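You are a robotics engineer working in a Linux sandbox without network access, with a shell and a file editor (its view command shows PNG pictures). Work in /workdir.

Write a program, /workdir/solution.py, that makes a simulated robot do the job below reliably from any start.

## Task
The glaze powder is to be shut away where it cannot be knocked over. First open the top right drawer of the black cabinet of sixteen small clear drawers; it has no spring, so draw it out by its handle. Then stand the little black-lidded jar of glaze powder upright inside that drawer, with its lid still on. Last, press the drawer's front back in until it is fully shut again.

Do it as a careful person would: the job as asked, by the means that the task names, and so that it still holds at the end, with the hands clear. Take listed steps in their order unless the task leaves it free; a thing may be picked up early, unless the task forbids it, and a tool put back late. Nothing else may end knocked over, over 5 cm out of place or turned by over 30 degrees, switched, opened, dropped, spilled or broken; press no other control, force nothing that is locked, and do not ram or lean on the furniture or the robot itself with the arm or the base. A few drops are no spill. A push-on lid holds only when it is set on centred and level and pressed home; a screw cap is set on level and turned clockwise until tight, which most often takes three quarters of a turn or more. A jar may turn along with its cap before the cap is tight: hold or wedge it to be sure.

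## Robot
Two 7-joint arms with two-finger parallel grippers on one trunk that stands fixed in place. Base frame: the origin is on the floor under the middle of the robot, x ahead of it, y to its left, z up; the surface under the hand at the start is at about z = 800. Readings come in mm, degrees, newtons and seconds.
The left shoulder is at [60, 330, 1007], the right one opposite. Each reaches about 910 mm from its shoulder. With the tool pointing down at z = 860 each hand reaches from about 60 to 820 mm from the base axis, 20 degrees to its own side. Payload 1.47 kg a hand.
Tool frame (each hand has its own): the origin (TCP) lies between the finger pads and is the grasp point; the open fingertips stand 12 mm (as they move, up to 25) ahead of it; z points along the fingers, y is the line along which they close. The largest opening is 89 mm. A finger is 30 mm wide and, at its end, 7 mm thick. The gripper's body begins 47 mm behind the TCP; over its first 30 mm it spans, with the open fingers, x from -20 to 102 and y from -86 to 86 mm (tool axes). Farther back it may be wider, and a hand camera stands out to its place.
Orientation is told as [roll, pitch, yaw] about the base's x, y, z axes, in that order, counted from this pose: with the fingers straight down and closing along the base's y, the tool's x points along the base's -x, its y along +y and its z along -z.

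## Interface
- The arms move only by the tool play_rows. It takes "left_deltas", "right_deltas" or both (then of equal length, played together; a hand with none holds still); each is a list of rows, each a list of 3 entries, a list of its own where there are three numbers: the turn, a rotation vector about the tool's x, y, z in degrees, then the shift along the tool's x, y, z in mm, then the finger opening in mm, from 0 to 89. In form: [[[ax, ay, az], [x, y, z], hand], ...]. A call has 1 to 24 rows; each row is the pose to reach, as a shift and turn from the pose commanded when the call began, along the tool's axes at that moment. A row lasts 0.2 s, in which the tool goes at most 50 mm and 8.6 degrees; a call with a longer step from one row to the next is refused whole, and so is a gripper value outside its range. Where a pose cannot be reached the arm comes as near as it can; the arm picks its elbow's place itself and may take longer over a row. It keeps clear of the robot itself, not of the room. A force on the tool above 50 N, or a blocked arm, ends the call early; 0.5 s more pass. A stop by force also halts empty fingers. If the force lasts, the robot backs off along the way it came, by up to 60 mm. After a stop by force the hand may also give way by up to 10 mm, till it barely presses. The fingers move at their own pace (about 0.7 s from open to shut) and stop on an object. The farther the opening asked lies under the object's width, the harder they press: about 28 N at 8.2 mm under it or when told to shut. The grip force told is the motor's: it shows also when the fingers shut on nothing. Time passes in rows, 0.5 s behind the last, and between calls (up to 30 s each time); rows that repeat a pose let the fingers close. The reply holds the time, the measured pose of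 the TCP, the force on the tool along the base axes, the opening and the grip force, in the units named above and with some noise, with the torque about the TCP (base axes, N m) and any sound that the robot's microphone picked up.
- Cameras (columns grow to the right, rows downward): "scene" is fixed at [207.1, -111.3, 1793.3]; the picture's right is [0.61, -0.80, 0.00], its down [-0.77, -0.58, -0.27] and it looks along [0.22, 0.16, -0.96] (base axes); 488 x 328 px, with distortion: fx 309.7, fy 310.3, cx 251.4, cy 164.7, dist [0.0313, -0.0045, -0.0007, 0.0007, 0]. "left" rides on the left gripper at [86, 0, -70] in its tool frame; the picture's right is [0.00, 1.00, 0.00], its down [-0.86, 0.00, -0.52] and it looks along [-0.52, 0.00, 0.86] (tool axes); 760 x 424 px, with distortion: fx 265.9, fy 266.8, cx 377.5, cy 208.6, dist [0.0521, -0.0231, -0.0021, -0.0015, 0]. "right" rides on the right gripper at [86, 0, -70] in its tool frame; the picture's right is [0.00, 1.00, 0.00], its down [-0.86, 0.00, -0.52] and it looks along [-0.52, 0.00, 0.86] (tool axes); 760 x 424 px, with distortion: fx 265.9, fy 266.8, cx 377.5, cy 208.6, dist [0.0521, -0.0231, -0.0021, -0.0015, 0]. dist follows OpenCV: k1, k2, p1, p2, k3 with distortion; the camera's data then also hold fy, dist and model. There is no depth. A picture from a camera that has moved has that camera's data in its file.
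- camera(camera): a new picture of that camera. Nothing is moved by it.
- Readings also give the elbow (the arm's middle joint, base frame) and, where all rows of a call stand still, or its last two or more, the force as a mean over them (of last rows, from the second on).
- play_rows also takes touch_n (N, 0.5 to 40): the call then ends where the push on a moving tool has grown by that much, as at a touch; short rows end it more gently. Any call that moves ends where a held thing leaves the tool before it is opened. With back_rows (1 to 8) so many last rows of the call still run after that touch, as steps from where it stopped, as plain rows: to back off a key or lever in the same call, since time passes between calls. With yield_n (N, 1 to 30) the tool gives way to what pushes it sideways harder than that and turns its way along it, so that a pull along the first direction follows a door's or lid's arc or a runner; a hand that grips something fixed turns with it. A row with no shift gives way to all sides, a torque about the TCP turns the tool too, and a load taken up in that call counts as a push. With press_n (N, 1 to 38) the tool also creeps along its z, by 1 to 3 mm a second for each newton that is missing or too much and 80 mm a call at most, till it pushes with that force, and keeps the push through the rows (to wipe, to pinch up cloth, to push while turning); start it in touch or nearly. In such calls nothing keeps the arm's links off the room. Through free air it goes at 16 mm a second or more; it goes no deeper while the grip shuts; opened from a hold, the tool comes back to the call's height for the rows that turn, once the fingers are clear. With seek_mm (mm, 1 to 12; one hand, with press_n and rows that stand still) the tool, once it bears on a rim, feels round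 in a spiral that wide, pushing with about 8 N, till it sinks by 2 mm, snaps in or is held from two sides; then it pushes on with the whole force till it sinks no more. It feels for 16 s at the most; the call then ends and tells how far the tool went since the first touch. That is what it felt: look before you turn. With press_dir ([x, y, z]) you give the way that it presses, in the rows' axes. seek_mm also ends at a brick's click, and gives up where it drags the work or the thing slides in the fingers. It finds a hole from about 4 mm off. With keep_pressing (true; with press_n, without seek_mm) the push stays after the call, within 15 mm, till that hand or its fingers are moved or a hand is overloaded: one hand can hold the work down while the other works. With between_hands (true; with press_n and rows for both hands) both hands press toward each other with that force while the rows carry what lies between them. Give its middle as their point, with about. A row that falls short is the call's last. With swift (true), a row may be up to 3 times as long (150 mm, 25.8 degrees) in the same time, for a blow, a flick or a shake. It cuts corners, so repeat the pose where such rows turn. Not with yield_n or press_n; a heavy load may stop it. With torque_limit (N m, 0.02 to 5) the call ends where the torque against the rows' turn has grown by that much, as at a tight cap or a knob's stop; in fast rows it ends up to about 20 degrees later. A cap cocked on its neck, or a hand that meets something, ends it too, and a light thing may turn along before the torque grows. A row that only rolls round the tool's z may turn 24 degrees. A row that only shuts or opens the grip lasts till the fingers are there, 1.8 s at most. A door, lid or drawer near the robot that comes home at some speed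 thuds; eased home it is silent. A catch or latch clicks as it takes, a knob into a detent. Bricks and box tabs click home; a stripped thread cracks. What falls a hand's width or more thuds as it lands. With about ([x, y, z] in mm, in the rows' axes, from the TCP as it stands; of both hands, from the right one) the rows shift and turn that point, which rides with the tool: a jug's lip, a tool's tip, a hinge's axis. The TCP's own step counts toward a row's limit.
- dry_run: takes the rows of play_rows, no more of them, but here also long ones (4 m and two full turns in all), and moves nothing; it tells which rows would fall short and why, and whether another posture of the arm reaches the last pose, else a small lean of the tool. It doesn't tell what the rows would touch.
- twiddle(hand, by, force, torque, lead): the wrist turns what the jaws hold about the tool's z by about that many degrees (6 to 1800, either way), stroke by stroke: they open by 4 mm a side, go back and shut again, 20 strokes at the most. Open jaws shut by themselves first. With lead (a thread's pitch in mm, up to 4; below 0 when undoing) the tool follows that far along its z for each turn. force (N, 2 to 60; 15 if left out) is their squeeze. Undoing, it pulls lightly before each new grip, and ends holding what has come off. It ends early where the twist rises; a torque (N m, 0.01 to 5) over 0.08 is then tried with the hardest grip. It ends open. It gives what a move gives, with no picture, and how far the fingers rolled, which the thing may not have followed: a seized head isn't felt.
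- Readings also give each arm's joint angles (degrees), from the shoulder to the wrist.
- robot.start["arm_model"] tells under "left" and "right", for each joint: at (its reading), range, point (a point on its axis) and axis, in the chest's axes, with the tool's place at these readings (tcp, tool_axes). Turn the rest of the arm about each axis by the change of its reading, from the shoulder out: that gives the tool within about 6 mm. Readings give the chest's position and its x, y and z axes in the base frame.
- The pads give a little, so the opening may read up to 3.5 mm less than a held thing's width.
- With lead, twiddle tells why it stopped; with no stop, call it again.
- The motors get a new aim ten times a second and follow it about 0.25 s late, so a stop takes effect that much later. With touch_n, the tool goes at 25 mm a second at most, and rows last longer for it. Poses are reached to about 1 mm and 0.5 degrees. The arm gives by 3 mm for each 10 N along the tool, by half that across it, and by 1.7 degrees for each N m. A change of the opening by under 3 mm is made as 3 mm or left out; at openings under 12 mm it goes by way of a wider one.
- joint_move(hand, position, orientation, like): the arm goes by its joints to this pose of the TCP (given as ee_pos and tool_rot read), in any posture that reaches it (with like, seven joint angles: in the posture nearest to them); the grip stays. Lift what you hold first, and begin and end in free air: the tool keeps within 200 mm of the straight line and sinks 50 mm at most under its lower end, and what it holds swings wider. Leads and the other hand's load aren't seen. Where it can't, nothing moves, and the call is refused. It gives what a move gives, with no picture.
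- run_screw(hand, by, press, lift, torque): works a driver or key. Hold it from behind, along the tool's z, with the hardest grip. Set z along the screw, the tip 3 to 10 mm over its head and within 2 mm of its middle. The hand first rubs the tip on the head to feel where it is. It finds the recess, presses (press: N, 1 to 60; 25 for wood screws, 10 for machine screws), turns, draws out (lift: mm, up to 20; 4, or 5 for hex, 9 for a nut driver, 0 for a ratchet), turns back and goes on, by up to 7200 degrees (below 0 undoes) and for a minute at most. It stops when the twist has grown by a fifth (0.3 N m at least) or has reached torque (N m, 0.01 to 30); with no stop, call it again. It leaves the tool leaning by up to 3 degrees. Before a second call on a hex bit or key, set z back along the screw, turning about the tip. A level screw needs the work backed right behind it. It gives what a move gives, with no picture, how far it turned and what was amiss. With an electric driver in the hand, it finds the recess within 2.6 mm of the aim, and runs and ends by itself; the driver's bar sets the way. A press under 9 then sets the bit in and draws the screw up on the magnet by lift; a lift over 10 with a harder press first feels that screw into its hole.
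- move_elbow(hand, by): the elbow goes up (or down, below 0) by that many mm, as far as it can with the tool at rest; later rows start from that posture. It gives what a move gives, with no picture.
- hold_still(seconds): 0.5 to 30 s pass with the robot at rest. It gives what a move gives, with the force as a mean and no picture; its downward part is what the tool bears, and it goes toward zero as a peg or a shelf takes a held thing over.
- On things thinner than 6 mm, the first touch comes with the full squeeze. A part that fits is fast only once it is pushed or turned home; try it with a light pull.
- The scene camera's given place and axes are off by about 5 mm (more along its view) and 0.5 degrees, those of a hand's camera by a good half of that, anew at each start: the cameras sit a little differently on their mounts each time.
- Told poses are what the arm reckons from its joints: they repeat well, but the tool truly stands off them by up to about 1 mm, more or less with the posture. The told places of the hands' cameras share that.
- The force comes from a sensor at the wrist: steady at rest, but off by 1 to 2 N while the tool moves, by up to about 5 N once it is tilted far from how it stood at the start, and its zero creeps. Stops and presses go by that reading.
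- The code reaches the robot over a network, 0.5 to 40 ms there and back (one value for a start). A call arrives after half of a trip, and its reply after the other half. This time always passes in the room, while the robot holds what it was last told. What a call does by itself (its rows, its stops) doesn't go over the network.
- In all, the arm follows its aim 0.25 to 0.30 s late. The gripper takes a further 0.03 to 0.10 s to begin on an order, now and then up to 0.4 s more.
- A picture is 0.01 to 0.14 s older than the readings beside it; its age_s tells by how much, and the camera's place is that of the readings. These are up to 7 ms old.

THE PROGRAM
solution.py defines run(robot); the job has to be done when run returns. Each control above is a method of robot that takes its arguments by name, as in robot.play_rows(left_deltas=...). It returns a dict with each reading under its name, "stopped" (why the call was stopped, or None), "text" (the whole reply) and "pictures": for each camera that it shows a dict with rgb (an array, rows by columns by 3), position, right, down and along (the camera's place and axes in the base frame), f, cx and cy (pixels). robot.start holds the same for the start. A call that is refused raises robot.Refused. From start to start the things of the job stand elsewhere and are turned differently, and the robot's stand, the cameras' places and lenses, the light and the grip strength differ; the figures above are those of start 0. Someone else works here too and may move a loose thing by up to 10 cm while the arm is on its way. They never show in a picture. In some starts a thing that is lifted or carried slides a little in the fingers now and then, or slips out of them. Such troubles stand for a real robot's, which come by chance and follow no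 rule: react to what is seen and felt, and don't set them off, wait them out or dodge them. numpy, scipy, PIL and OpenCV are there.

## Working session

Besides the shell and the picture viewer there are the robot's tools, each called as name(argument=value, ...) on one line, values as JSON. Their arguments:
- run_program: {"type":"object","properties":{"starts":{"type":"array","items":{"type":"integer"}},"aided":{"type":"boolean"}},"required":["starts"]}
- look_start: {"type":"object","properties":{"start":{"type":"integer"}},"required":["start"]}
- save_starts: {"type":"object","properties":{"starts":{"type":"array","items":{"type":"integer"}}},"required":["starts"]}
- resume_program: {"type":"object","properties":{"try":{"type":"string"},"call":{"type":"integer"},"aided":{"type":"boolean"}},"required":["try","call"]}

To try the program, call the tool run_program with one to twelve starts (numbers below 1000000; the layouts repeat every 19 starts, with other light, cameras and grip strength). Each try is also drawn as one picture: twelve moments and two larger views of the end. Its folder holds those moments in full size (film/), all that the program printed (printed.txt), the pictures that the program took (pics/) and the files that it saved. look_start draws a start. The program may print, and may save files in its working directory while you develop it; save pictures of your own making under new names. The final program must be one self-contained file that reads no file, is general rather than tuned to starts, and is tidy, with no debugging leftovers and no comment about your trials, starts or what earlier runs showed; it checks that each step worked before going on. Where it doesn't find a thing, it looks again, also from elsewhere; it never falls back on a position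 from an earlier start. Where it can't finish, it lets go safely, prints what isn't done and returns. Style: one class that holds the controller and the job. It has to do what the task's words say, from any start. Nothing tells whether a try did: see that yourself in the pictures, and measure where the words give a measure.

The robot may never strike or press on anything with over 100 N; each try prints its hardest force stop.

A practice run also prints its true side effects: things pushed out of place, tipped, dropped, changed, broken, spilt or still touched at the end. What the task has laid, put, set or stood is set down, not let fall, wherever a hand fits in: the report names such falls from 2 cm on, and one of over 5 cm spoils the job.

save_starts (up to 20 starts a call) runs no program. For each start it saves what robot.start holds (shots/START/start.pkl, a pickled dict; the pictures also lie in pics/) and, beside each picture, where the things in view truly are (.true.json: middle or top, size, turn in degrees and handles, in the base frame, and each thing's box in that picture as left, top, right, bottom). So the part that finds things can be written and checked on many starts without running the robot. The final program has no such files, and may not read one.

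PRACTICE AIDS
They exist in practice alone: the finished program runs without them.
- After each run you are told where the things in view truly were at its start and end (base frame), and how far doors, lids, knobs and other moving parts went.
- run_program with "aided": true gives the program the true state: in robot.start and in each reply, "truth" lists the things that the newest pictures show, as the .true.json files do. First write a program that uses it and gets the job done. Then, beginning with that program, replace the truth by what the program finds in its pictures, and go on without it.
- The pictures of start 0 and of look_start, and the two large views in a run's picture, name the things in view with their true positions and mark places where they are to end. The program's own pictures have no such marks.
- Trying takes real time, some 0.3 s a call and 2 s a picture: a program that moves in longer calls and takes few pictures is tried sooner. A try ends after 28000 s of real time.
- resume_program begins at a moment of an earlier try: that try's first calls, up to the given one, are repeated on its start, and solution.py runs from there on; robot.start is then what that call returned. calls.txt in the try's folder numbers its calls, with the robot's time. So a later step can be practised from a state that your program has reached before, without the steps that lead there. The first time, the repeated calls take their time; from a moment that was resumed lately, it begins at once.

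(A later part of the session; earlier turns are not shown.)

run_program(starts=[18,5,2,9], aided=true)

```text
start 18: the program ran to its end; ended at 110 s after 75 calls; force stops 0; side effects: powder jar was dropped, not set down; picture: runs/016_start18/film.png
truly, at the start (base frame, mm): top right parts cabinet drawer middle [759.0, 24.0, 1048.0], slid to 0.0 (shut 0.0, open 125.0); glaze powder jar middle [561.0, -260.0, 824.0], turned -90.0 degrees; lid middle [561.0, -260.0, 845.0], turned -90.0 degrees
truly, at the end (base frame, mm): top right parts cabinet drawer middle [759.0, 24.0, 1048.0], slid to -0.0 (shut 0.0, open 125.0); glaze powder jar middle [724.0, 41.0, 1055.0], turned 41.0 degrees; lid middle [724.0, 41.0, 1076.0], turned 41.0 degrees; model kerbstone middle [717.0, 24.0, 964.0], turned -82.0 degrees; top third parts cabinet drawer middle [759.0, 121.0, 1048.0], slid to 0.0 (shut 0.0, open 125.0); model plank middle [714.0, 121.0, 959.0], turned -95.0 degrees; second right parts cabinet drawer middle [759.0, 24.0, 975.0], slid to 0.0 (shut 0.0, open 125.0); model kerbstone middle [757.0, 24.0, 964.0], turned -96.0 degrees; model door step middle [717.0, 216.0, 1035.0], turned -99.0 degrees; second third parts cabinet drawer middle [759.0, 121.0, 975.0], slid to 0.0 (shut 0.0, open 125.0); model plank middle [759.0, 124.0, 959.0], turned -90.0 degrees; balsa strip middle [719.0, 24.0, 887.0], turned -83.0 degrees; top second parts cabinet drawer middle [759.0, 218.0, 1048.0], slid to 0.0 (shut 0.0, open 125.0); model door step middle [760.0, 220.0, 1035.0], turned -83.0 degrees; cork tile middle [718.0, 218.0, 960.0], turned -97.0 degrees; third right parts cabinet drawer middle [759.0, 24.0, 902.0], slid to 0.0 (shut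 0.0, open 125.0)
truly, parts that move: top right parts cabinet drawer slides from 0 (shut) to 125 (open) mm: 0 at the start, 0 to 122.2 on the way, -0 at the end; top second parts cabinet drawer slides from 0 (shut) to 125 (open) mm: 0 at the start, 0 to 0 on the way, 0 at the end; top left parts cabinet drawer slides from 0 (shut) to 125 (open) mm: 0 at the start, 0 to 0 on the way, 0 at the end; top third parts cabinet drawer slides from 0 (shut) to 125 (open) mm: 0 at the start, 0 to 0 on the way, 0 at the end; second second parts cabinet drawer slides from 0 (shut) to 125 (open) mm: 0 at the start, 0 to 0 on the way, 0 at the end; second left parts cabinet drawer slides from 0 (shut) to 125 (open) mm: 0 at the start, 0 to 0 on the way, 0 at the end; second right parts cabinet drawer slides from 0 (shut) to 125 (open) mm: 0 at the start, 0 to 0 on the way, 0 at the end; second third parts cabinet drawer slides from 0 (shut) to 125 (open) mm: 0 at the start, 0 to 0 on the way, 0 at the end
Done: the jar stands in the shut drawer.

start 5: the program ran to its end; ended at 112 s after 75 calls; force stops 0; side effects: powder jar was dropped, not set down; picture: runs/016_start5/film.png
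truly, at the start (base frame, mm): top right parts cabinet drawer middle [609.0, 24.0, 1048.0], slid to 0.0 (shut 0.0, open 125.0); glaze powder jar middle [430.0, -260.0, 824.0], turned -90.0 degrees; model door step middle [567.0, 216.0, 1035.0], turned -99.0 degrees; top third parts cabinet drawer middle [609.0, 121.0, 1048.0], slid to 0.0 (shut 0.0, open 125.0); top second parts cabinet drawer middle [609.0, 218.0, 1048.0], slid to 0.0 (shut 0.0, open 125.0); model door step middle [610.0, 220.0, 1035.0], turned -83.0 degrees; model plank middle [564.0, 121.0, 959.0], turned -95.0 degrees; model cobble middle [566.0, 315.0, 1036.0], turned -86.0 degrees; cork tile middle [568.0, 218.0, 960.0], turned -97.0 degrees; model kerbstone middle [567.0, 24.0, 964.0], turned -82.0 degrees; second third parts cabinet drawer middle [609.0, 121.0, 975.0], slid to 0.0 (shut 0.0, open 125.0); top left parts cabinet drawer middle [609.0, 315.0, 1048.0], slid to 0.0 (shut 0.0, open 125.0); second second parts cabinet drawer middle [609.0, 218.0, 975.0], slid to 0.0 (shut 0.0, open 125.0); second right parts cabinet drawer middle [609.0, 24.0, 975.0], slid to 0.0 (shut 0.0, open 125.0); model coping stone middle [565.0, 313.0, 962.0], turned -98.0 degrees; model floor tile middle [569.0, 124.0, 887.0], turned -89.0 degrees
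truly, at the end (base frame, mm): top right parts cabinet drawer middle [609.0, 24.0, 1048.0], slid to -0.0 (shut 0.0, open 125.0); glaze powder jar middle [576.0, 5.0, 1055.0], turned -93.0 degrees; lid middle [576.0, 5.0, 1076.0], turned -93.0 degrees; model kerbstone middle [567.0, 24.0, 964.0], turned -82.0 degrees; top third parts cabinet drawer middle [609.0, 121.0, 1048.0], slid to 0.0 (shut 0.0, open 125.0); model plank middle [564.0, 121.0, 959.0], turned -95.0 degrees; second right parts cabinet drawer middle [609.0, 24.0, 975.0], slid to 0.0 (shut 0.0, open 125.0); model kerbstone middle [607.0, 24.0, 964.0], turned -96.0 degrees; model door step middle [567.0, 216.0, 1035.0], turned -99.0 degrees; second third parts cabinet drawer middle [609.0, 121.0, 975.0], slid to 0.0 (shut 0.0, open 125.0); model plank middle [609.0, 124.0, 959.0], turned -90.0 degrees; model cobble middle [566.0, 315.0, 1036.0], turned -86.0 degrees; balsa strip middle [569.0, 24.0, 887.0], turned -83.0 degrees; top second parts cabinet drawer middle [609.0, 218.0, 1048.0], slid to 0.0 (shut 0.0, open 125.0); model door step middle [610.0, 220.0, 1035.0], turned -83.0 degrees; top left parts cabinet drawer middle [609.0, 315.0, 1048.0], slid to 0.0 (shut 0.0, open 125.0)
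truly, parts that move: top right parts cabinet drawer slides from 0 (shut) to 125 (open) mm: 0 at the start, 0 to 120 on the way, -0 at the end; top third parts cabinet drawer slides from 0 (shut) to 125 (open) mm: 0 at the start, 0 to 0 on the way, 0 at the end; top second parts cabinet drawer slides from 0 (shut) to 125 (open) mm: 0 at the start, 0 to 0 on the way, 0 at the end; second third parts cabinet drawer slides from 0 (shut) to 125 (open) mm: 0 at the start, 0 to 0 on the way, 0 at the end; top left parts cabinet drawer slides from 0 (shut) to 125 (open) mm: 0 at the start, 0 to 0 on the way, 0 at the end; second second parts cabinet drawer slides from 0 (shut) to 125 (open) mm: 0 at the start, 0 to 0 on the way, 0 at the end; second right parts cabinet drawer slides from 0 (shut) to 125 (open) mm: 0 at the start, 0 to 0 on the way, 0 at the end; second left parts cabinet drawer slides from 0 (shut) to 125 (open) mm: 0 at the start, 0 to 0 on the way, 0 at the end
Done: the jar stands in the shut drawer.

start 2: the program ran to its end; ended at 144 s after 88 calls; force stops 0; side effects: none; picture: runs/016_start2/film.png
truly, at the start (base frame, mm): top right parts cabinet drawer middle [659.0, 24.0, 1048.0], slid to 0.0 (shut 0.0, open 125.0); glaze powder jar middle [525.0, -260.0, 824.0], turned -90.0 degrees; top right parts cabinet drawer inside top [660.0, 24.0, 1031.0], turned -90.0 degrees; model door step middle [617.0, 217.0, 1035.0], turned -99.0 degrees; top third parts cabinet drawer middle [659.0, 121.0, 1048.0], slid to 0.0 (shut 0.0, open 125.0); top second parts cabinet drawer middle [659.0, 218.0, 1048.0], slid to 0.0 (shut 0.0, open 125.0)
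truly, at the end (base frame, mm): top right parts cabinet drawer middle [659.0, 24.0, 1048.0], slid to -0.0 (shut 0.0, open 125.0); glaze powder jar middle [633.0, 25.0, 1055.0], turned -156.0 degrees; top right parts cabinet drawer inside top [661.0, 24.0, 1031.0], turned -90.0 degrees; lid middle [633.0, 25.0, 1076.0], turned -156.0 degrees; model kerbstone middle [617.0, 24.0, 964.0], turned -82.0 degrees; top third parts cabinet drawer middle [659.0, 121.0, 1048.0], slid to 0.0 (shut 0.0, open 125.0); model plank middle [614.0, 121.0, 959.0], turned -95.0 degrees; second right parts cabinet drawer middle [659.0, 24.0, 975.0], slid to 0.0 (shut 0.0, open 125.0); model kerbstone middle [657.0, 24.0, 964.0], turned -96.0 degrees; model door step middle [617.0, 217.0, 1035.0], turned -99.0 degrees; second third parts cabinet drawer middle [659.0, 121.0, 975.0], slid to 0.0 (shut 0.0, open 125.0); model plank middle [659.0, 124.0, 959.0], turned -90.0 degrees; balsa strip middle [619.0, 25.0, 887.0], turned -83.0 degrees; top second parts cabinet drawer middle [659.0, 218.0, 1048.0], slid to 0.0 (shut 0.0, open 125.0); model door step middle [660.0, 220.0, 1035.0], turned -83.0 degrees; third right parts cabinet drawer middle [659.0, 24.0, 902.0], slid to 0.0 (shut 0.0, open 125.0)
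truly, parts that move: top right parts cabinet drawer slides from 0 (shut) to 125 (open) mm: 0 at the start, 0 to 119.7 on the way, -0 at the end; top third parts cabinet drawer slides from 0 (shut) to 125 (open) mm: 0 at the start, 0 to 0 on the way, 0 at the end; top second parts cabinet drawer slides from 0 (shut) to 125 (open) mm: 0 at the start, 0 to 0 on the way, 0 at the end; top left parts cabinet drawer slides from 0 (shut) to 125 (open) mm: 0 at the start, 0 to 0 on the way, 0 at the end; second second parts cabinet drawer slides from 0 (shut) to 125 (open) mm: 0 at the start, 0 to 0 on the way, 0 at the end; second left parts cabinet drawer slides from 0 (shut) to 125 (open) mm: 0 at the start, 0 to 0 on the way, 0 at the end; second third parts cabinet drawer slides from 0 (shut) to 125 (open) mm: 0 at the start, 0 to 0 on the way, 0 at the end; second right parts cabinet drawer slides from 0 (shut) to 125 (open) mm: 0 at the start, 0 to 0 on the way, 0 at the end
Done: the jar stands in the shut drawer.

start 9: the program ran to its end; ended at 183 s after 136 calls; force stops 0; side effects: powder jar tipped; powder jar was dropped, not set down; picture: runs/016_start9/film.png
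truly, at the start (base frame, mm): top right parts cabinet drawer middle [709.0, 24.0, 1048.0], slid to 0.0 (shut 0.0, open 125.0); glaze powder jar middle [450.0, -213.0, 824.0], turned -90.0 degrees; top right parts cabinet drawer inside top [711.0, 24.0, 1031.0], turned -90.0 degrees; model door step middle [667.0, 216.0, 1035.0], turned -99.0 degrees; top third parts cabinet drawer middle [709.0, 121.0, 1048.0], slid to 0.0 (shut 0.0, open 125.0); top second parts cabinet drawer middle [709.0, 218.0, 1048.0], slid to 0.0 (shut 0.0, open 125.0); model plank middle [664.0, 121.0, 959.0], turned -95.0 degrees; model cobble middle [666.0, 315.0, 1036.0], turned -86.0 degrees; model door step middle [710.0, 220.0, 1035.0], turned -83.0 degrees; cork tile middle [668.0, 218.0, 960.0], turned -97.0 degrees; model kerbstone middle [667.0, 24.0, 964.0], turned -82.0 degrees; second third parts cabinet drawer middle [709.0, 121.0, 975.0], slid to 0.0 (shut 0.0, open 125.0); top left parts cabinet drawer middle [709.0, 315.0, 1048.0], slid to 0.0 (shut 0.0, open 125.0); marker pen middle [470.0, 147.0, 809.0], turned -80.0 degrees; second second parts cabinet drawer middle [709.0, 218.0, 975.0], slid to 0.0 (shut 0.0, open 125.0); model plank middle [709.0, 124.0, 959.0], turned -90.0 degrees
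truly, at the end (base frame, mm): top right parts cabinet drawer middle [589.0, 24.0, 1048.0], slid to 120.4 (shut 0.0, open 125.0); glaze powder jar middle [551.0, 21.0, 1052.0], turned 14.0 degrees; top right parts cabinet drawer inside top [590.0, 24.0, 1031.0], turned -90.0 degrees; ink pad middle [600.0, -253.0, 808.0], turned -90.0 degrees; rubber stamp middle [650.0, -123.0, 839.0], turned -90.0 degrees; model kerbstone middle [667.0, 24.0, 964.0], turned -82.0 degrees; second right parts cabinet drawer middle [709.0, 24.0, 975.0], slid to 0.0 (shut 0.0, open 125.0); model kerbstone middle [707.0, 24.0, 964.0], turned -96.0 degrees; balsa strip middle [669.0, 24.0, 887.0], turned -83.0 degrees; third right parts cabinet drawer middle [709.0, 24.0, 902.0], slid to 0.0 (shut 0.0, open 125.0); record board middle [480.0, -73.0, 801.0], turned -86.0 degrees; lid middle [547.0, 42.0, 1049.0], turned 14.0 degrees; model timber beam middle [665.0, 24.0, 816.0], turned -82.0 degrees; bottom right parts cabinet drawer middle [709.0, 24.0, 829.0], slid to 0.0 (shut 0.0, open 125.0); model door step middle [667.0, 216.0, 1035.0], turned -99.0 degrees; top second parts cabinet drawer middle [709.0, 218.0, 1048.0], slid to 0.0 (shut 0.0, open 125.0)
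truly, parts that move: top right parts cabinet drawer slides from 0 (shut) to 125 (open) mm: 0 at the start, 0 to 120.4 on the way, 120.4 at the end; top third parts cabinet drawer slides from 0 (shut) to 125 (open) mm: 0 at the start, 0 to 0 on the way, 0 at the end; top second parts cabinet drawer slides from 0 (shut) to 125 (open) mm: 0 at the start, 0 to 0 on the way, 0 at the end; second third parts cabinet drawer slides from 0 (shut) to 125 (open) mm: 0 at the start, 0 to 0 on the way, 0 at the end; top left parts cabinet drawer slides from 0 (shut) to 125 (open) mm: 0 at the start, 0 to 0 on the way, 0 at the end; second second parts cabinet drawer slides from 0 (shut) to 125 (open) mm: 0 at the start, 0 to 0 on the way, 0 at the end; second left parts cabinet drawer slides from 0 (shut) to 125 (open) mm: 0 at the start, 0 to 0 on the way, 0 at the end; second right parts cabinet drawer slides from 0 (shut) to 125 (open) mm: 0 at the start, 0 to 0 on the way, 0 at the end
Not done: stand the jar in the drawer, shut the drawer; the jar was not found where the hand can get at it.
```

```bash
cd /workdir; ls; ls dev runs | head -100; cat dev/core.py
```

```text
dev
pics
runs
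shots
solution.py
start0
dev:
base.py
collect.py
core.py
core_v1.py
core_v2.py
data.py
drop.py
geo.py
kin.py
mont.py
moved.py
off.py
t1.py
t10.py
t11.py
t2.py
t3.py
t4.py
t5.py
t6.py
t7.py
t8.py
t9.py
topple.py
vis.py
vm.py
wrap.py

runs:
002_start0
003_start18
004_start1
004_start10
004_start11
004_start12
004_start2
004_start5
005_start3
005_start4
005_start6
005_start7
006_start13
006_start14
006_start15
006_start16
006_start17
006_start3
006_start4
006_start7
006_start8
006_start9
007_start101
007_start202
007_start303
007_start32
007_start404
007_start505
007_start606
007_start707
007_start808
007_start909
008_start8
009_start14
009_start18
009_start6
010_start15
010_start16
010_start3
010_start6
010_start8
011_start12
011_start13
011_start17
011_start303
011_start32
011_start5
012_start12
012_start15
012_start18
013_start14
013_start16
013_start5
013_start6
014_start11
014_start13
014_start14
015_start11
015_start13
015_start14
016_start18
016_start2
016_start5
016_start9
"""Open the cabinet's top right drawer, stand the glaze jar in it and shut it again.

Lengths are in mm and angles in degrees, in the robot's base frame unless said otherwise.
"""
from itertools import islice, product

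import cv2
import numpy as np
from scipy import ndimage, optimize
from scipy.spatial.transform import Rotation

UP = np.array([0.0, 0.0, 1.0])


class GlazeJarJob:
    """The right hand does the job; the left one is moved out of its way."""

    # The robot.
    SHOULDER = np.array([60.0, -330.0, 1007.0])
    WRIST_NEAREST, WRIST_FARTHEST = 200.0, 605.0
    LEFT_REST = np.array([450.0, 250.0, 1290.0])
    OPEN = 89.0
    FINGER_HALF_WIDTH = 15.0

    # The cabinet. Its own frame has x into it, y to the left and z up, and its
    # origin in the middle of the frame's window round the top right drawer.
    TABLE_Z = 800.0
    TABLE_FRONT, TABLE_BACK, TABLE_RIGHT = -260.0, 150.0, -420.0
    TOP_ROW_HEIGHT = 258.0
    COLUMN, ROW = 97.0, 73.0
    WINDOW = (87.0, 63.0)
    FRONT_X = -4.0
    TAB_Z, TAB_WIDTH = 5.0, 56.0
    FLOOR_Z, RIM_Z = -27.0, 33.0
    PULL, FULL_TRAVEL = 120.0, 125.0

    # The jar; heights count from its foot. It tapers, so that it lies with its lid sloping down.
    JAR_HEIGHT, LID_MIDDLE, LID_RADIUS = 51.0, 44.5, 18.5
    LYING_SLOPE, LYING_FOOT_HEIGHT = 4.7, 22.5
    SQUEEZE = 20.0

    def __init__(self, robot):
        self.robot = robot
        self.state = robot.start
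        self.opening = {hand: self.OPEN for hand in ("left", "right")}
        self.camera_shift = {}
        self.origin = self.yaw = self.shut_x = self.jar = self.carry_pitch = None

    # ---------------------------------------------------------------- geometry

    @staticmethod
    def turn(roll=0.0, pitch=0.0, yaw=0.0):
        return Rotation.from_euler("xyz", [roll, pitch, yaw], degrees=True).as_matrix()

    def tool(self, roll=0.0, pitch=0.0, yaw=0.0):
        """The tool's axes, as columns, for an orientation as the robot tells it."""
        return self.turn(roll, pitch, yaw) @ np.diag([-1.0, 1.0, -1.0])

    def pose(self, hand="right"):
        return np.array(self.state[hand + "_ee_pos"]), self.tool(*self.state[hand + "_tool_rot"])

    def from_cabinet(self, point):
        return self.origin + self.turn(yaw=self.yaw) @ np.asarray(point, float)

    def to_cabinet(self, points):
        return (points - self.origin) @ self.turn(yaw=self.yaw)

    @staticmethod
    def tip_reach(width):
        """How far the fingertips, which swing on links, stand ahead of the TCP."""
        return np.sqrt(55.0 ** 2 - (width / 2 - 9.0) ** 2) - 30.0

    def finger_corner(self, axes, width):
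        """From the TCP to the corner of the fingers that leads when the tool leans forward."""
        return axes @ [-self.FINGER_HALF_WIDTH, 0.0, self.tip_reach(width)]

    def wrist_distance(self, position, axes):
        flange = position - 247.0 * axes[:, 2] - self.SHOULDER
        along = flange @ axes[:, 2]
        across = np.sqrt(flange @ flange - along ** 2)
        return np.hypot(along, across - 76.0)

    def least_pitch(self, position, flattest=0.0):
        """The smallest forward lean with which the arm easily reaches a place at the cabinet."""
        for pitch in np.arange(flattest, -46.0, -1.0):
            if self.wrist_distance(position, self.tool(0, pitch, self.yaw)) < self.WRIST_FARTHEST:
                return pitch
        raise RuntimeError("the drawer is out of reach")

    def over_table(self, points):
        """Which points lie over the part of the table that the cabinet leaves free."""
        x, y, _ = self.to_cabinet(points).T
        return (x > self.TABLE_FRONT) & (x < self.TABLE_BACK) & (y > self.TABLE_RIGHT) & ((x < -20) | (y < -75))

    def has_room(self, position, axes):
        """Whether, in a pose, hand and wrist stay off the cabinet, its open drawer and what is round the table."""
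        slices = ((0, -15, 15, 58), (-50, -20, 102, 86), (-100, -45, 102, 86), (-170, -55, 55, 55), (-240, -60, 60, 60))
        hand = np.array([[x, y, z] for z, back, front, side in slices
                         for x in np.linspace(back, front, 4) for y in np.linspace(-side, side, 4)])
        x, y, z = self.to_cabinet(position + hand @ axes.T).T
        in_cabinet = (x > -35) & (y > -65) & (z < 55)
        in_drawer = (x > -155) & (np.abs(y) < 55) & (np.abs(z) < 45)
        outside = (x > self.TABLE_BACK) | (y < self.TABLE_RIGHT - 90)
        return not np.any(in_cabinet | in_drawer | outside)

    # ------------------------------------------------------------------ motion

    def step_to(self, position, axes, hand="right"):
        """The turn and the shift, in the tool's axes, that lead to a pose; None keeps that part as it is."""
        here, facing = self.pose(hand)
        spin = np.zeros(3) if axes is None else Rotation.from_matrix(facing.T @ axes).as_rotvec(degrees=True)
        return spin, np.zeros(3) if position is None else facing.T @ (position - here)

    def can_take(self, poses):
        """Whether the right hand has room in each of a series of poses, and the arm reaches them with ease."""
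        if not all(self.has_room(*pose) and self.wrist_distance(*pose) > self.WRIST_NEAREST for pose in poses):
            return False
        rows = [[spin.tolist(), shift.tolist(), self.OPEN] for spin, shift in (self.step_to(*pose) for pose in poses)]
        return "every row is in reach" in self.robot.dry_run(right_deltas=rows)["text"]

    def move(self, position=None, axes=None, width=None, speed=200.0, hand="right", rest=1, **options):
        """Go straight to a pose. Returns why the move was stopped, or None."""
        if width is not None:
            self.opening[hand] = float(min(width, self.OPEN))
        rows_left = np.inf
        while True:
            spin, shift = self.step_to(position, axes, hand)
            count = int(max(np.linalg.norm(shift) / (0.2 * speed), np.linalg.norm(spin) / 7.0)) + 1
            if count >= rows_left:
                return "the arm gets no farther"
            shares = np.minimum(np.arange(1, count + rest + 1) / count, 1.0)[:24]
            rows = [[(spin * share).tolist(), (shift * share).tolist(), self.opening[hand]] for share in shares]
            self.state = self.robot.play_rows(**{hand + "_deltas": rows}, **options)
            if self.state["stopped"] or shares[-1] == 1.0:
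                return self.state["stopped"]
            rows_left = count

    def travel(self, position, axes=None, width=None, speed=200.0, hand="right"):
        """A move through free air, which has to arrive."""
        for _ in range(2):
            stopped = self.move(position, axes, width, speed, hand)
            if stopped:
                raise RuntimeError(f"a move was stopped ({stopped})")
            if np.linalg.norm(self.pose(hand)[0] - position) < 4.0:
                return
        raise RuntimeError(f"the {hand} hand does not reach {np.round(position).tolist()}")

    def fingers(self, width, **options):
        self.move(width=width, rest=3, **options)
        return self.state["right_width"]

    def feel(self, position, force, speed=20.0):
        """Move slowly toward a place; tells whether something was touched on the way."""
        return self.move(position, speed=speed, touch_n=force) is not None

    # ----------------------------------------------------------------- pictures

    def make_view(self, picture, hand):
        view = dict(picture)
        view["tcp"], view["axes"] = self.pose(hand)
        view["width"] = self.state[hand + "_width"]
        view["grey"] = picture["rgb"].max(axis=2).astype(np.float32)
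        view["white"] = np.log(picture["rgb"].min(axis=2).astype(np.float32) + 10)
        if hand not in self.camera_shift:
            self.camera_shift[hand] = self.mount_error(view)
        view["position"] = view["position"] + view["axes"] @ self.camera_shift[hand]
        return view

    def look(self, hand="right"):
        return self.make_view(self.robot.camera(camera=hand)["pictures"][hand], hand)

    @staticmethod
    def project(view, points):
        """Rows and columns at which points are seen."""
        offset = points - view["position"]
        depth = np.maximum(offset @ view["along"], 1e-3)
        x, y = offset @ view["right"] / depth, offset @ view["down"] / depth
        k1, k2, p1, p2, k3 = view["dist"]
        r = x * x + y * y
        gain = np.where(r < 2.7, 1 + r * (k1 + r * (k2 + r * k3)), 1e3)
        u = x * gain + 2 * p1 * x * y + p2 * (r + 2 * x * x)
        v = y * gain + p1 * (r + 2 * y * y) + 2 * p2 * x * y
        return np.stack([view["fy"] * v + view["cy"], view["f"] * u + view["cx"]])

    def sample(self, view, image, points):
        return ndimage.map_coordinates(image, self.project(view, points), order=1, cval=np.nan)

    def fit_edges(self, view, image, edges, guess, steps, blurs, cap=1e3):
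        """Fit a model to an image; edges(parameters) gives edge points and their way to the brighter side.

        Returns the parameters and the mean contrast across the edges, of which none counts for more than cap.
        """
        def cost(parameters):
            points, normals = edges(parameters)
            reach = normals * np.linalg.norm(points - view["position"], axis=1, keepdims=True) * blur / view["f"]
            rise = self.sample(view, blurred, points + reach) - self.sample(view, blurred, points - reach)
            return -cap * np.nansum(np.tanh(rise / cap)) / len(points)

        best = np.array(guess, float)
        for blur in blurs:
            blurred = cv2.GaussianBlur(image, (0, 0), blur)
            simplex = np.vstack([best, best + np.diag(steps) * blur])
            result = optimize.minimize(cost, best, method="Nelder-Mead",
                                       options={"initial_simplex": simplex, "xatol": 0.03, "fatol": 0.005})
            best = result.x
        return best, -result.fun

    def mount_error(self, view):
        """How far the camera sits off its told place, in the tool's axes, from the fingertips' outlines."""
        half, tip = view["width"] / 2, self.tip_reach(view["width"])
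        points, normals = [], []
        for side in (-1, 1):
            for t in np.linspace(0, 1, 8):
                points += [[15, side * (half + 6.5), tip - 6 - 9 * t], [14.5, side * (half + 2 + 3 * t), tip - 1],
                           [9 - 18 * t, side * half, tip], [-15, side * half, tip - 7 - 30 * t]]
                normals += [[0, side, 0], [0.7, 0, 0.7], [0, -side, 0], [0, -side, 0]]
        axes = view["axes"]
        points, normals = view["tcp"] + np.array(points) @ axes.T, np.array(normals) @ axes.T
        shift, contrast = self.fit_edges(view, view["grey"], lambda s: (points - axes @ s, normals),
                                         np.zeros(3), [0.7] * 3, blurs=(6.0, 3.0, 1.2))
        return shift if contrast > 15 and np.linalg.norm(shift) < 15 else np.zeros(3)

    # ------------------------------------------------------- seeing the cabinet

    def search_cabinet(self, views):
        """Try upright planes for four by four bright windows between dark bars."""
        per_column = 20
        across = np.arange(-150, 150) * self.COLUMN / per_column
        depths = np.arange(300.0, 900.0, 5.0)
        top_row = self.TABLE_Z + self.TOP_ROW_HEIGHT
        heights = top_row + self.ROW * (0.5 - np.arange(9) / 2)
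        grid = np.stack(np.broadcast_arrays(depths[:, None, None], across, heights[:, None]), axis=-1)
        best_score, best = 0.0, None
        for yaw in np.arange(-40.0, 41.0, 2.0):
            axes, scores = self.turn(yaw=yaw), 0.0
            for view in views:
                light = np.log(self.sample(view, view["grey"], grid @ axes.T) + 10)
                smooth = ndimage.uniform_filter1d(np.nan_to_num(light, nan=3.5), 11, axis=2)
                bars = np.stack([smooth[:, :-1:2], smooth[:, 2::2]]
                                + [np.roll(light[:, 1::2], side * per_column // 2, axis=2) for side in (-1, 1)])
                contrast = smooth[:, 1::2] - (bars.mean(axis=0) + bars.max(axis=0)) / 2
                columns = np.nan_to_num(contrast.clip(0, 0.8)).mean(axis=1)
                scores = scores + sum(np.roll(columns, -k * per_column, axis=1) for k in range(4)) / 4 / len(views)
            i, j = np.unravel_index(scores.argmax(), scores.shape)
            if scores[i, j] > best_score:
                best_score, best = scores[i, j], np.append(axes @ [depths[i], across[j], top_row], yaw)
        return best if best_score > 0.4 else None

    def fit_cabinet(self, view, guess):
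        """Refine the cabinet's [x, y, z, yaw] on the windows' edges; None if they are not there."""
        width, height = self.WINDOW
        points, normals = [], []
        for y in np.arange(4) * self.COLUMN:
            for z in np.arange(4) * -self.ROW:
                for side in (-1, 1):
                    for t in np.linspace(-0.35, 0.35, 5):
                        points += [[0, y + side * width / 2, z + t * height], [0, y + t * width, z + side * height / 2]]
                        normals += [[0, -side, 0], [0, 0, -side]]
        points, normals = np.array(points), np.array(normals)

        def edges(pose):
            axes = self.turn(yaw=pose[3])
            return pose[:3] + points @ axes.T, normals @ axes.T

        pose, contrast = self.fit_edges(view, view["grey"], edges, guess, [1.0, 1.0, 1.0, 0.3], blurs=(3.0, 1.0))
        return pose if contrast > 12 and np.abs(pose - guess).max() < 20 else None

    # ----------------------------------------------------------- seeing the jar

    def finger_mask(self, view):
        """An image that is 0, but not a number where the hand's own fingers are."""
        half, tip = view["width"] / 2, self.tip_reach(view["width"])
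        mask = np.zeros(view["grey"].shape, np.uint8)
        for side in (-1, 1):
            for ys, zs in (((-2, 13), (2, -40)), ((-2, 30), (-35, -56)), ((5, 48), (-50, -70))):
< truncated lines 377-479 >
...-20))
            pose = self.search_cabinet([self.look()])
        if pose is None:
            raise RuntimeError("the cabinet was not found")
        self.origin, self.yaw = pose[:3], pose[3]
        seen = self.find_jar(views[1], np.append(self.origin[:2], self.TABLE_Z), 450, may_lie=False)
        if seen:
            self.jar = seen[0]

    def measure_cabinet(self):
        """Look at the top right drawer from close by."""
        for offset in ([-100, 0, 35], [-130, 25, 60], [-130, -25, 20]):
            self.travel(self.from_cabinet(offset), self.tool(0, -30, self.yaw), self.OPEN)
            pose = self.fit_cabinet(self.look(), np.append(self.origin, self.yaw))
            self.note("cabinet", pose)
            if pose is not None:
                self.origin, self.yaw = pose[:3], pose[3]
                return
        raise RuntimeError("the drawers were not made out from close by")

    # ---------------------------------------------------------------- the drawer

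    def front_axes(self):
        """The tool's axes for work on the drawer's front."""
        return self.tool(0, self.least_pitch(self.from_cabinet([-25, 0, 40]), flattest=-28.0), self.yaw)

    def before_front(self, depth, height, width):
        """Where the TCP is when the fingers' leading corner is at a depth and height of the drawer's middle."""
        return self.from_cabinet([depth, 0, height]) - self.finger_corner(self.front_axes(), width)

    def feel_front(self, depth, height, force, speed):
        """Move the fingers in toward a depth; tells the depth at which they met resistance, or None."""
        width = self.opening["right"]
        if not self.feel(self.before_front(depth, height, width), force, speed):
            return None
        return self.to_cabinet(self.pose()[0] + self.finger_corner(self.front_axes(), width))[0]

    def holds_handle(self):
        return abs(self.state["right_width"] - self.TAB_WIDTH) < 4

    def open_drawer(self):
        """Feel where the shut front is, take the handle, a flat tab, by its two ends and draw it out."""
        width, height = self.TAB_WIDTH + 16, self.TAB_Z - 3
        for _ in range(3):
            self.measure_cabinet()
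            inward = self.turn(yaw=self.yaw)[:, 0]
            self.travel(self.before_front(self.FRONT_X - 26, height, width), self.front_axes(), width)
            self.shut_x = self.feel_front(self.FRONT_X + 10, height, force=3.5, speed=12)
            self.note("shut_x", self.shut_x)
            if self.shut_x is None or abs(self.shut_x - self.FRONT_X) > 8:
                continue
            self.travel(self.pose()[0] - 4 * inward)
            self.fingers(self.TAB_WIDTH - 16, yield_n=2)
            start = self.pose()[0]
            if self.holds_handle():
                self.origin = self.from_cabinet([0, self.to_cabinet(start)[1], 0])
                self.move(start - self.PULL * inward, speed=35, yield_n=5)
            drawn = self.holds_handle() and (start - self.pose()[0]) @ inward > self.PULL - 8
            self.fingers(width)
            if drawn:
                self.travel(self.pose()[0] - 25 * inward + 15 * UP, speed=80)
                self.travel(self.pose()[0] + 80 * UP)
                return
            self.feel_front(self.shut_x, height, force=5, speed=20)
        raise RuntimeError("the drawer did not come out")

    def shut_drawer(self):
        """Press the front, above the handle, with shut fingers until it is back where it was."""
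        height = self.TAB_Z + 17
        out = self.shut_x - self.FULL_TRAVEL
        self.travel(self.from_cabinet([out - 55, 0, self.RIM_Z + 60]), self.front_axes(), 0)
        self.travel(self.before_front(out - 15, height, 0), speed=80)
        self.feel_front(self.shut_x - 10, height, force=8, speed=25)
        for force in (5, 8, 10):
            depth = self.feel_front(self.shut_x + 8, height, force, speed=10)
            self.note("depth", depth)
            if depth is not None and depth > self.shut_x - 1.5:
                self.travel(self.from_cabinet([-130, 0, 70]))
                return
        raise RuntimeError("the drawer does not go fully home")

    # ------------------------------------------------------------------- the jar

    def spot(self):
        """Where the jar's foot is to stand in the open drawer."""
        return self.from_cabinet([self.shut_x - self.PULL + 50, 0, self.FLOOR_Z])

    def hover(self):
        """Where the TCP carries the jar clear over the drawer's rim."""
        return self.spot() + (self.RIM_Z - self.FLOOR_Z + 30 + self.JAR_HEIGHT) * UP

    def lane(self, place, height):
        """The nearest place, at a height, at which the hand rises and sinks clear of the open drawer."""
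        x, y, _ = self.to_cabinet(place)
        return np.append(self.from_cabinet([min(x, -90), min(y, -190), 0])[:2], height)

    def easy_yaw(self, place):
        """The yaw at which the wrist has room to turn both ways over a place."""
        x, y, _ = place - self.SHOULDER
        return np.degrees(np.arctan2(y, x)) - 40

    def go_over_table(self, place, height):
        """Bring the empty hand, pointing down, to the lane near a place."""
        here = self.pose()[0]
        level = max(here[2], self.TABLE_Z + 130)
        aim = self.lane(place, self.TABLE_Z + height)
        self.travel(np.append(here[:2], level))
        self.travel(self.lane(here, level), width=self.OPEN)
        self.travel(aim, self.tool(yaw=self.easy_yaw(aim)))

    def grips(self, place):
        """Yield the pitches and yaws that the hand can take over a place; each pitch also suits the drawer."""
        least = self.least_pitch(self.hover())
        yaws = self.easy_yaw(place) + np.array([0, -40, -80, 25])
        for pitch, yaw in product([least, *np.arange(least - 10, -36, -10)], yaws):
            if self.can_take([(place + height * UP, self.tool(0, pitch, yaw)) for height in (130, 90, 50)]):
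                yield pitch, yaw

    def look_closely(self):
        """Look at the jar's place from just above, from one side after another; its foot and axis, or None."""
        for pitch, yaw in islice(self.grips(self.jar), 3):
            self.travel(self.jar + 130 * UP, self.tool(0, pitch, yaw))
            seen = self.find_jar(self.look(), self.jar, 130)
            if seen:
                self.carry_pitch = pitch
                return seen
        return None

    def locate_jar(self, attempt):
        """Search from one viewpoint after another, and close in; returns the jar's foot and axis."""
        places = [] if self.jar is None else [self.jar]
        places += [self.from_cabinet([x, y, 0]) for x, y in ((-180, -300), (-300, -190), (-90, -190), (-300, -380))]
        for place in np.roll(places, -(attempt // 2), axis=0):
            self.go_over_table(place, 260)
            view = self.look()
            seen = self.find_jar(view, np.append(view["tcp"][:2], self.TABLE_Z), 300, least=0.07)
            for _ in range(3):
                if not seen:
                    break
                self.jar = self.place_of(*seen)
                seen = self.look_closely()
                if seen and np.linalg.norm(self.place_of(*seen) - self.jar) < 15:
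                    self.jar = self.place_of(*seen)
                    return seen
        raise RuntimeError("the jar was not found where the hand can get at it")

    def place_of(self, foot, axis):
        """The point of the table under the jar's middle."""
        return np.append((foot + self.JAR_HEIGHT / 2 * axis)[:2], self.TABLE_Z)

    def holds_jar(self):
        slipped = "left the tool" in (self.state.get("stopped") or "")
        return self.opening["right"] == self.SQUEEZE and 28 < self.state["right_width"] < 47 and not slipped

    def pick_jar(self):
        """Go down round the standing jar's lid and grip it, unless it has been moved meanwhile."""
        for height in (85, self.JAR_HEIGHT):
            if self.feel(self.jar + height * UP, force=4, speed=25):
                return False
            seen = self.find_jar(self.look(), self.jar, 70, may_lie=False, least=0.13)
            if seen and np.linalg.norm(seen[0] - self.jar) > 10:
                return False
        self.fingers(self.SQUEEZE)
        return self.holds_jar()

    def set_down(self, surface):
        """Lower the held jar until something bears it; returns how high the TCP then is over the surface."""
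        aim = np.append(self.pose()[0][:2], surface + 35)
        for _ in range(4):
            before = self.pose()[0][2] - surface
            self.feel(aim, force=4, speed=22)
            height = self.pose()[0][2] - surface
            if height < self.JAR_HEIGHT + 6 or before - height < 2 or not self.holds_jar():
                break
        self.note("set", height)
        return height

    def set_in_drawer(self):
        """Stand the jar on the drawer's floor and loosen the grip; False if it slipped out before."""
        height = self.set_down(self.spot()[2])
        held = self.holds_jar()
        if held and height > self.JAR_HEIGHT + 25:
            raise RuntimeError("the jar does not get down to the drawer's floor")
        self.fingers(self.state["right_width"] + 9)
        return held

    def carry_jar(self):
        """Carry the held jar up beside the drawer and over it; False if it slips out on the way."""
        axes = self.tool(0, self.carry_pitch, self.yaw)
        path = ((self.pose()[0] + 45 * UP, None, 50), (self.lane(self.jar, self.TABLE_Z + 150), axes, 120),
                (self.lane(self.jar, self.hover()[2]), axes, 150), (self.hover(), axes, 150))
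        for position, facing, speed in path:
            stopped = self.move(position, facing, speed=speed)
            if not self.holds_jar():
                return False
            if stopped or np.linalg.norm(self.pose()[0] - position) > 5:
                raise RuntimeError("the way to the drawer is blocked")
        return True

    def foot_in_drawer(self):
        """If the hand is at the drawer, look down into it; the jar's foot if it stands upright in there."""
        if np.linalg.norm(self.pose()[0] - self.hover()) > 120:
            return None
        self.travel(np.append(self.pose()[0][:2], self.hover()[2]), speed=60)
        for offset in ([0, 0, -20], [-25, 0, 20], [0, -30, 0]):
            self.travel(self.hover() + self.turn(yaw=self.yaw) @ offset, width=self.OPEN)
            seen = self.find_jar(self.look(), self.spot(), 48, least=0.3)
            if seen and seen[1] @ UP > 0.5:
                x, y, _ = self.to_cabinet(seen[0]) - self.to_cabinet(self.spot())
                if x > -35 and abs(y) < 26:
                    return seen[0]
        return None

    def reseat_jar(self, foot):
        """Where the fingers fit round a jar that has slipped into the drawer, set it down on its spot anew."""
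        self.travel(foot + (self.JAR_HEIGHT + 50) * UP, width=2 * self.LID_RADIUS + 10)
        if not self.feel(foot + self.JAR_HEIGHT * UP, force=3, speed=20):
            self.fingers(self.SQUEEZE)
            if self.holds_jar():
                self.move(self.spot() + (self.JAR_HEIGHT + 12) * UP, speed=25)
            self.set_in_drawer()

    def plan_righting(self, foot, axis):
        """Poses that lead down to the lying jar's lid, and poses that go on to tip the jar up."""
        lid, heading = foot + self.LID_MIDDLE * axis, np.degrees(np.arctan2(axis[1], axis[0]))
        easy = self.easy_yaw(lid)

        def pose(pitch, twist, lift):
            axes = self.tool(0, pitch, easy - twist)
            return lid - 16 * axes[:, 2] + lift * UP, axes

        for (first, last), swing in product(((-25, 50), (30, -45), (-8, 55), (12, -50)), (0, 30, 60, -60, -90, 85)):
            twist = (easy - heading + (180 if last > 0 else 0) - first) % 360 + first
            end = (140 if last > 0 else 20) + swing
            down = [pose(first, twist, 80), pose(first, twist, 0)]
            up = [pose(first, twist, 80), pose(0, twist, 80), pose(0, (twist + end) / 2, 80), pose(last, end, 80)]
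            if twist < 230 and end > 0 and self.can_take(down + up + [pose(last, end, 20)]):
                self.note("righting", heading, (first, twist), (last, end))
                return down, up
        raise RuntimeError("the toppled jar lies where the hand cannot right it")

    def right_jar(self, foot, axis):
        """Take a toppled jar by its lid, tip it most of the way up and let it settle on its foot."""
        level = self.lane(self.jar, self.TABLE_Z + 130), self.tool(yaw=self.easy_yaw(self.jar) - 100)
        self.travel(*level, width=70)
        (over, at_lid), tipping = self.plan_righting(foot, axis)
        self.travel(*over)
        if not self.feel(at_lid[0], force=4, speed=25):
            self.fingers(self.SQUEEZE)
        for pose in tipping:
            if not self.holds_jar() or self.move(*pose, speed=80):
                break
        if self.holds_jar():
            self.set_down(self.TABLE_Z)
        self.fingers(70)
        self.travel(np.append(self.pose()[0][:2], level[0][2]), speed=60)
        self.travel(*level)

    def stow_jar(self):
        for attempt in range(8):
            foot, axis = self.locate_jar(attempt)
            if axis @ UP < 0.5:
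                self.right_jar(foot, axis)
            elif self.pick_jar():
                placed = self.carry_jar() and self.set_in_drawer()
                foot = self.foot_in_drawer()
                if foot is not None and not placed:
                    self.reseat_jar(foot)
                    foot = self.foot_in_drawer()
                if foot is not None:
                    return
            self.robot.hold_still(seconds=1)
        raise RuntimeError("the jar could not be brought into the drawer")

    # ------------------------------------------------------------------- the job

    def let_go(self):
        """Set a held jar down on what is under it, loosen the grip and draw the hand back."""
        try:
            if self.holds_jar():
                self.set_down(self.TABLE_Z)
            self.fingers(self.state["right_width"] + 10)
            position, axes = self.pose()
            self.move(position - 70 * axes[:, 2], speed=50)
        except self.robot.Refused as error:
            print(f"The hand could not be drawn clear: {error}")

    def run(self):
        steps = [("find the cabinet", self.survey), ("open the drawer", self.open_drawer),
                 ("stand the jar in the drawer", self.stow_jar), ("shut the drawer", self.shut_drawer)]
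        for done, (_, step) in enumerate(steps):
            try:
                step()
            except (RuntimeError, self.robot.Refused) as error:
                self.let_go()
                print(f"Not done: {', '.join(name for name, _ in steps[done:])}; {error}.")
                return
        print("Done: the jar stands in the shut drawer.")


def run(robot):
    GlazeJarJob(robot).run()
```

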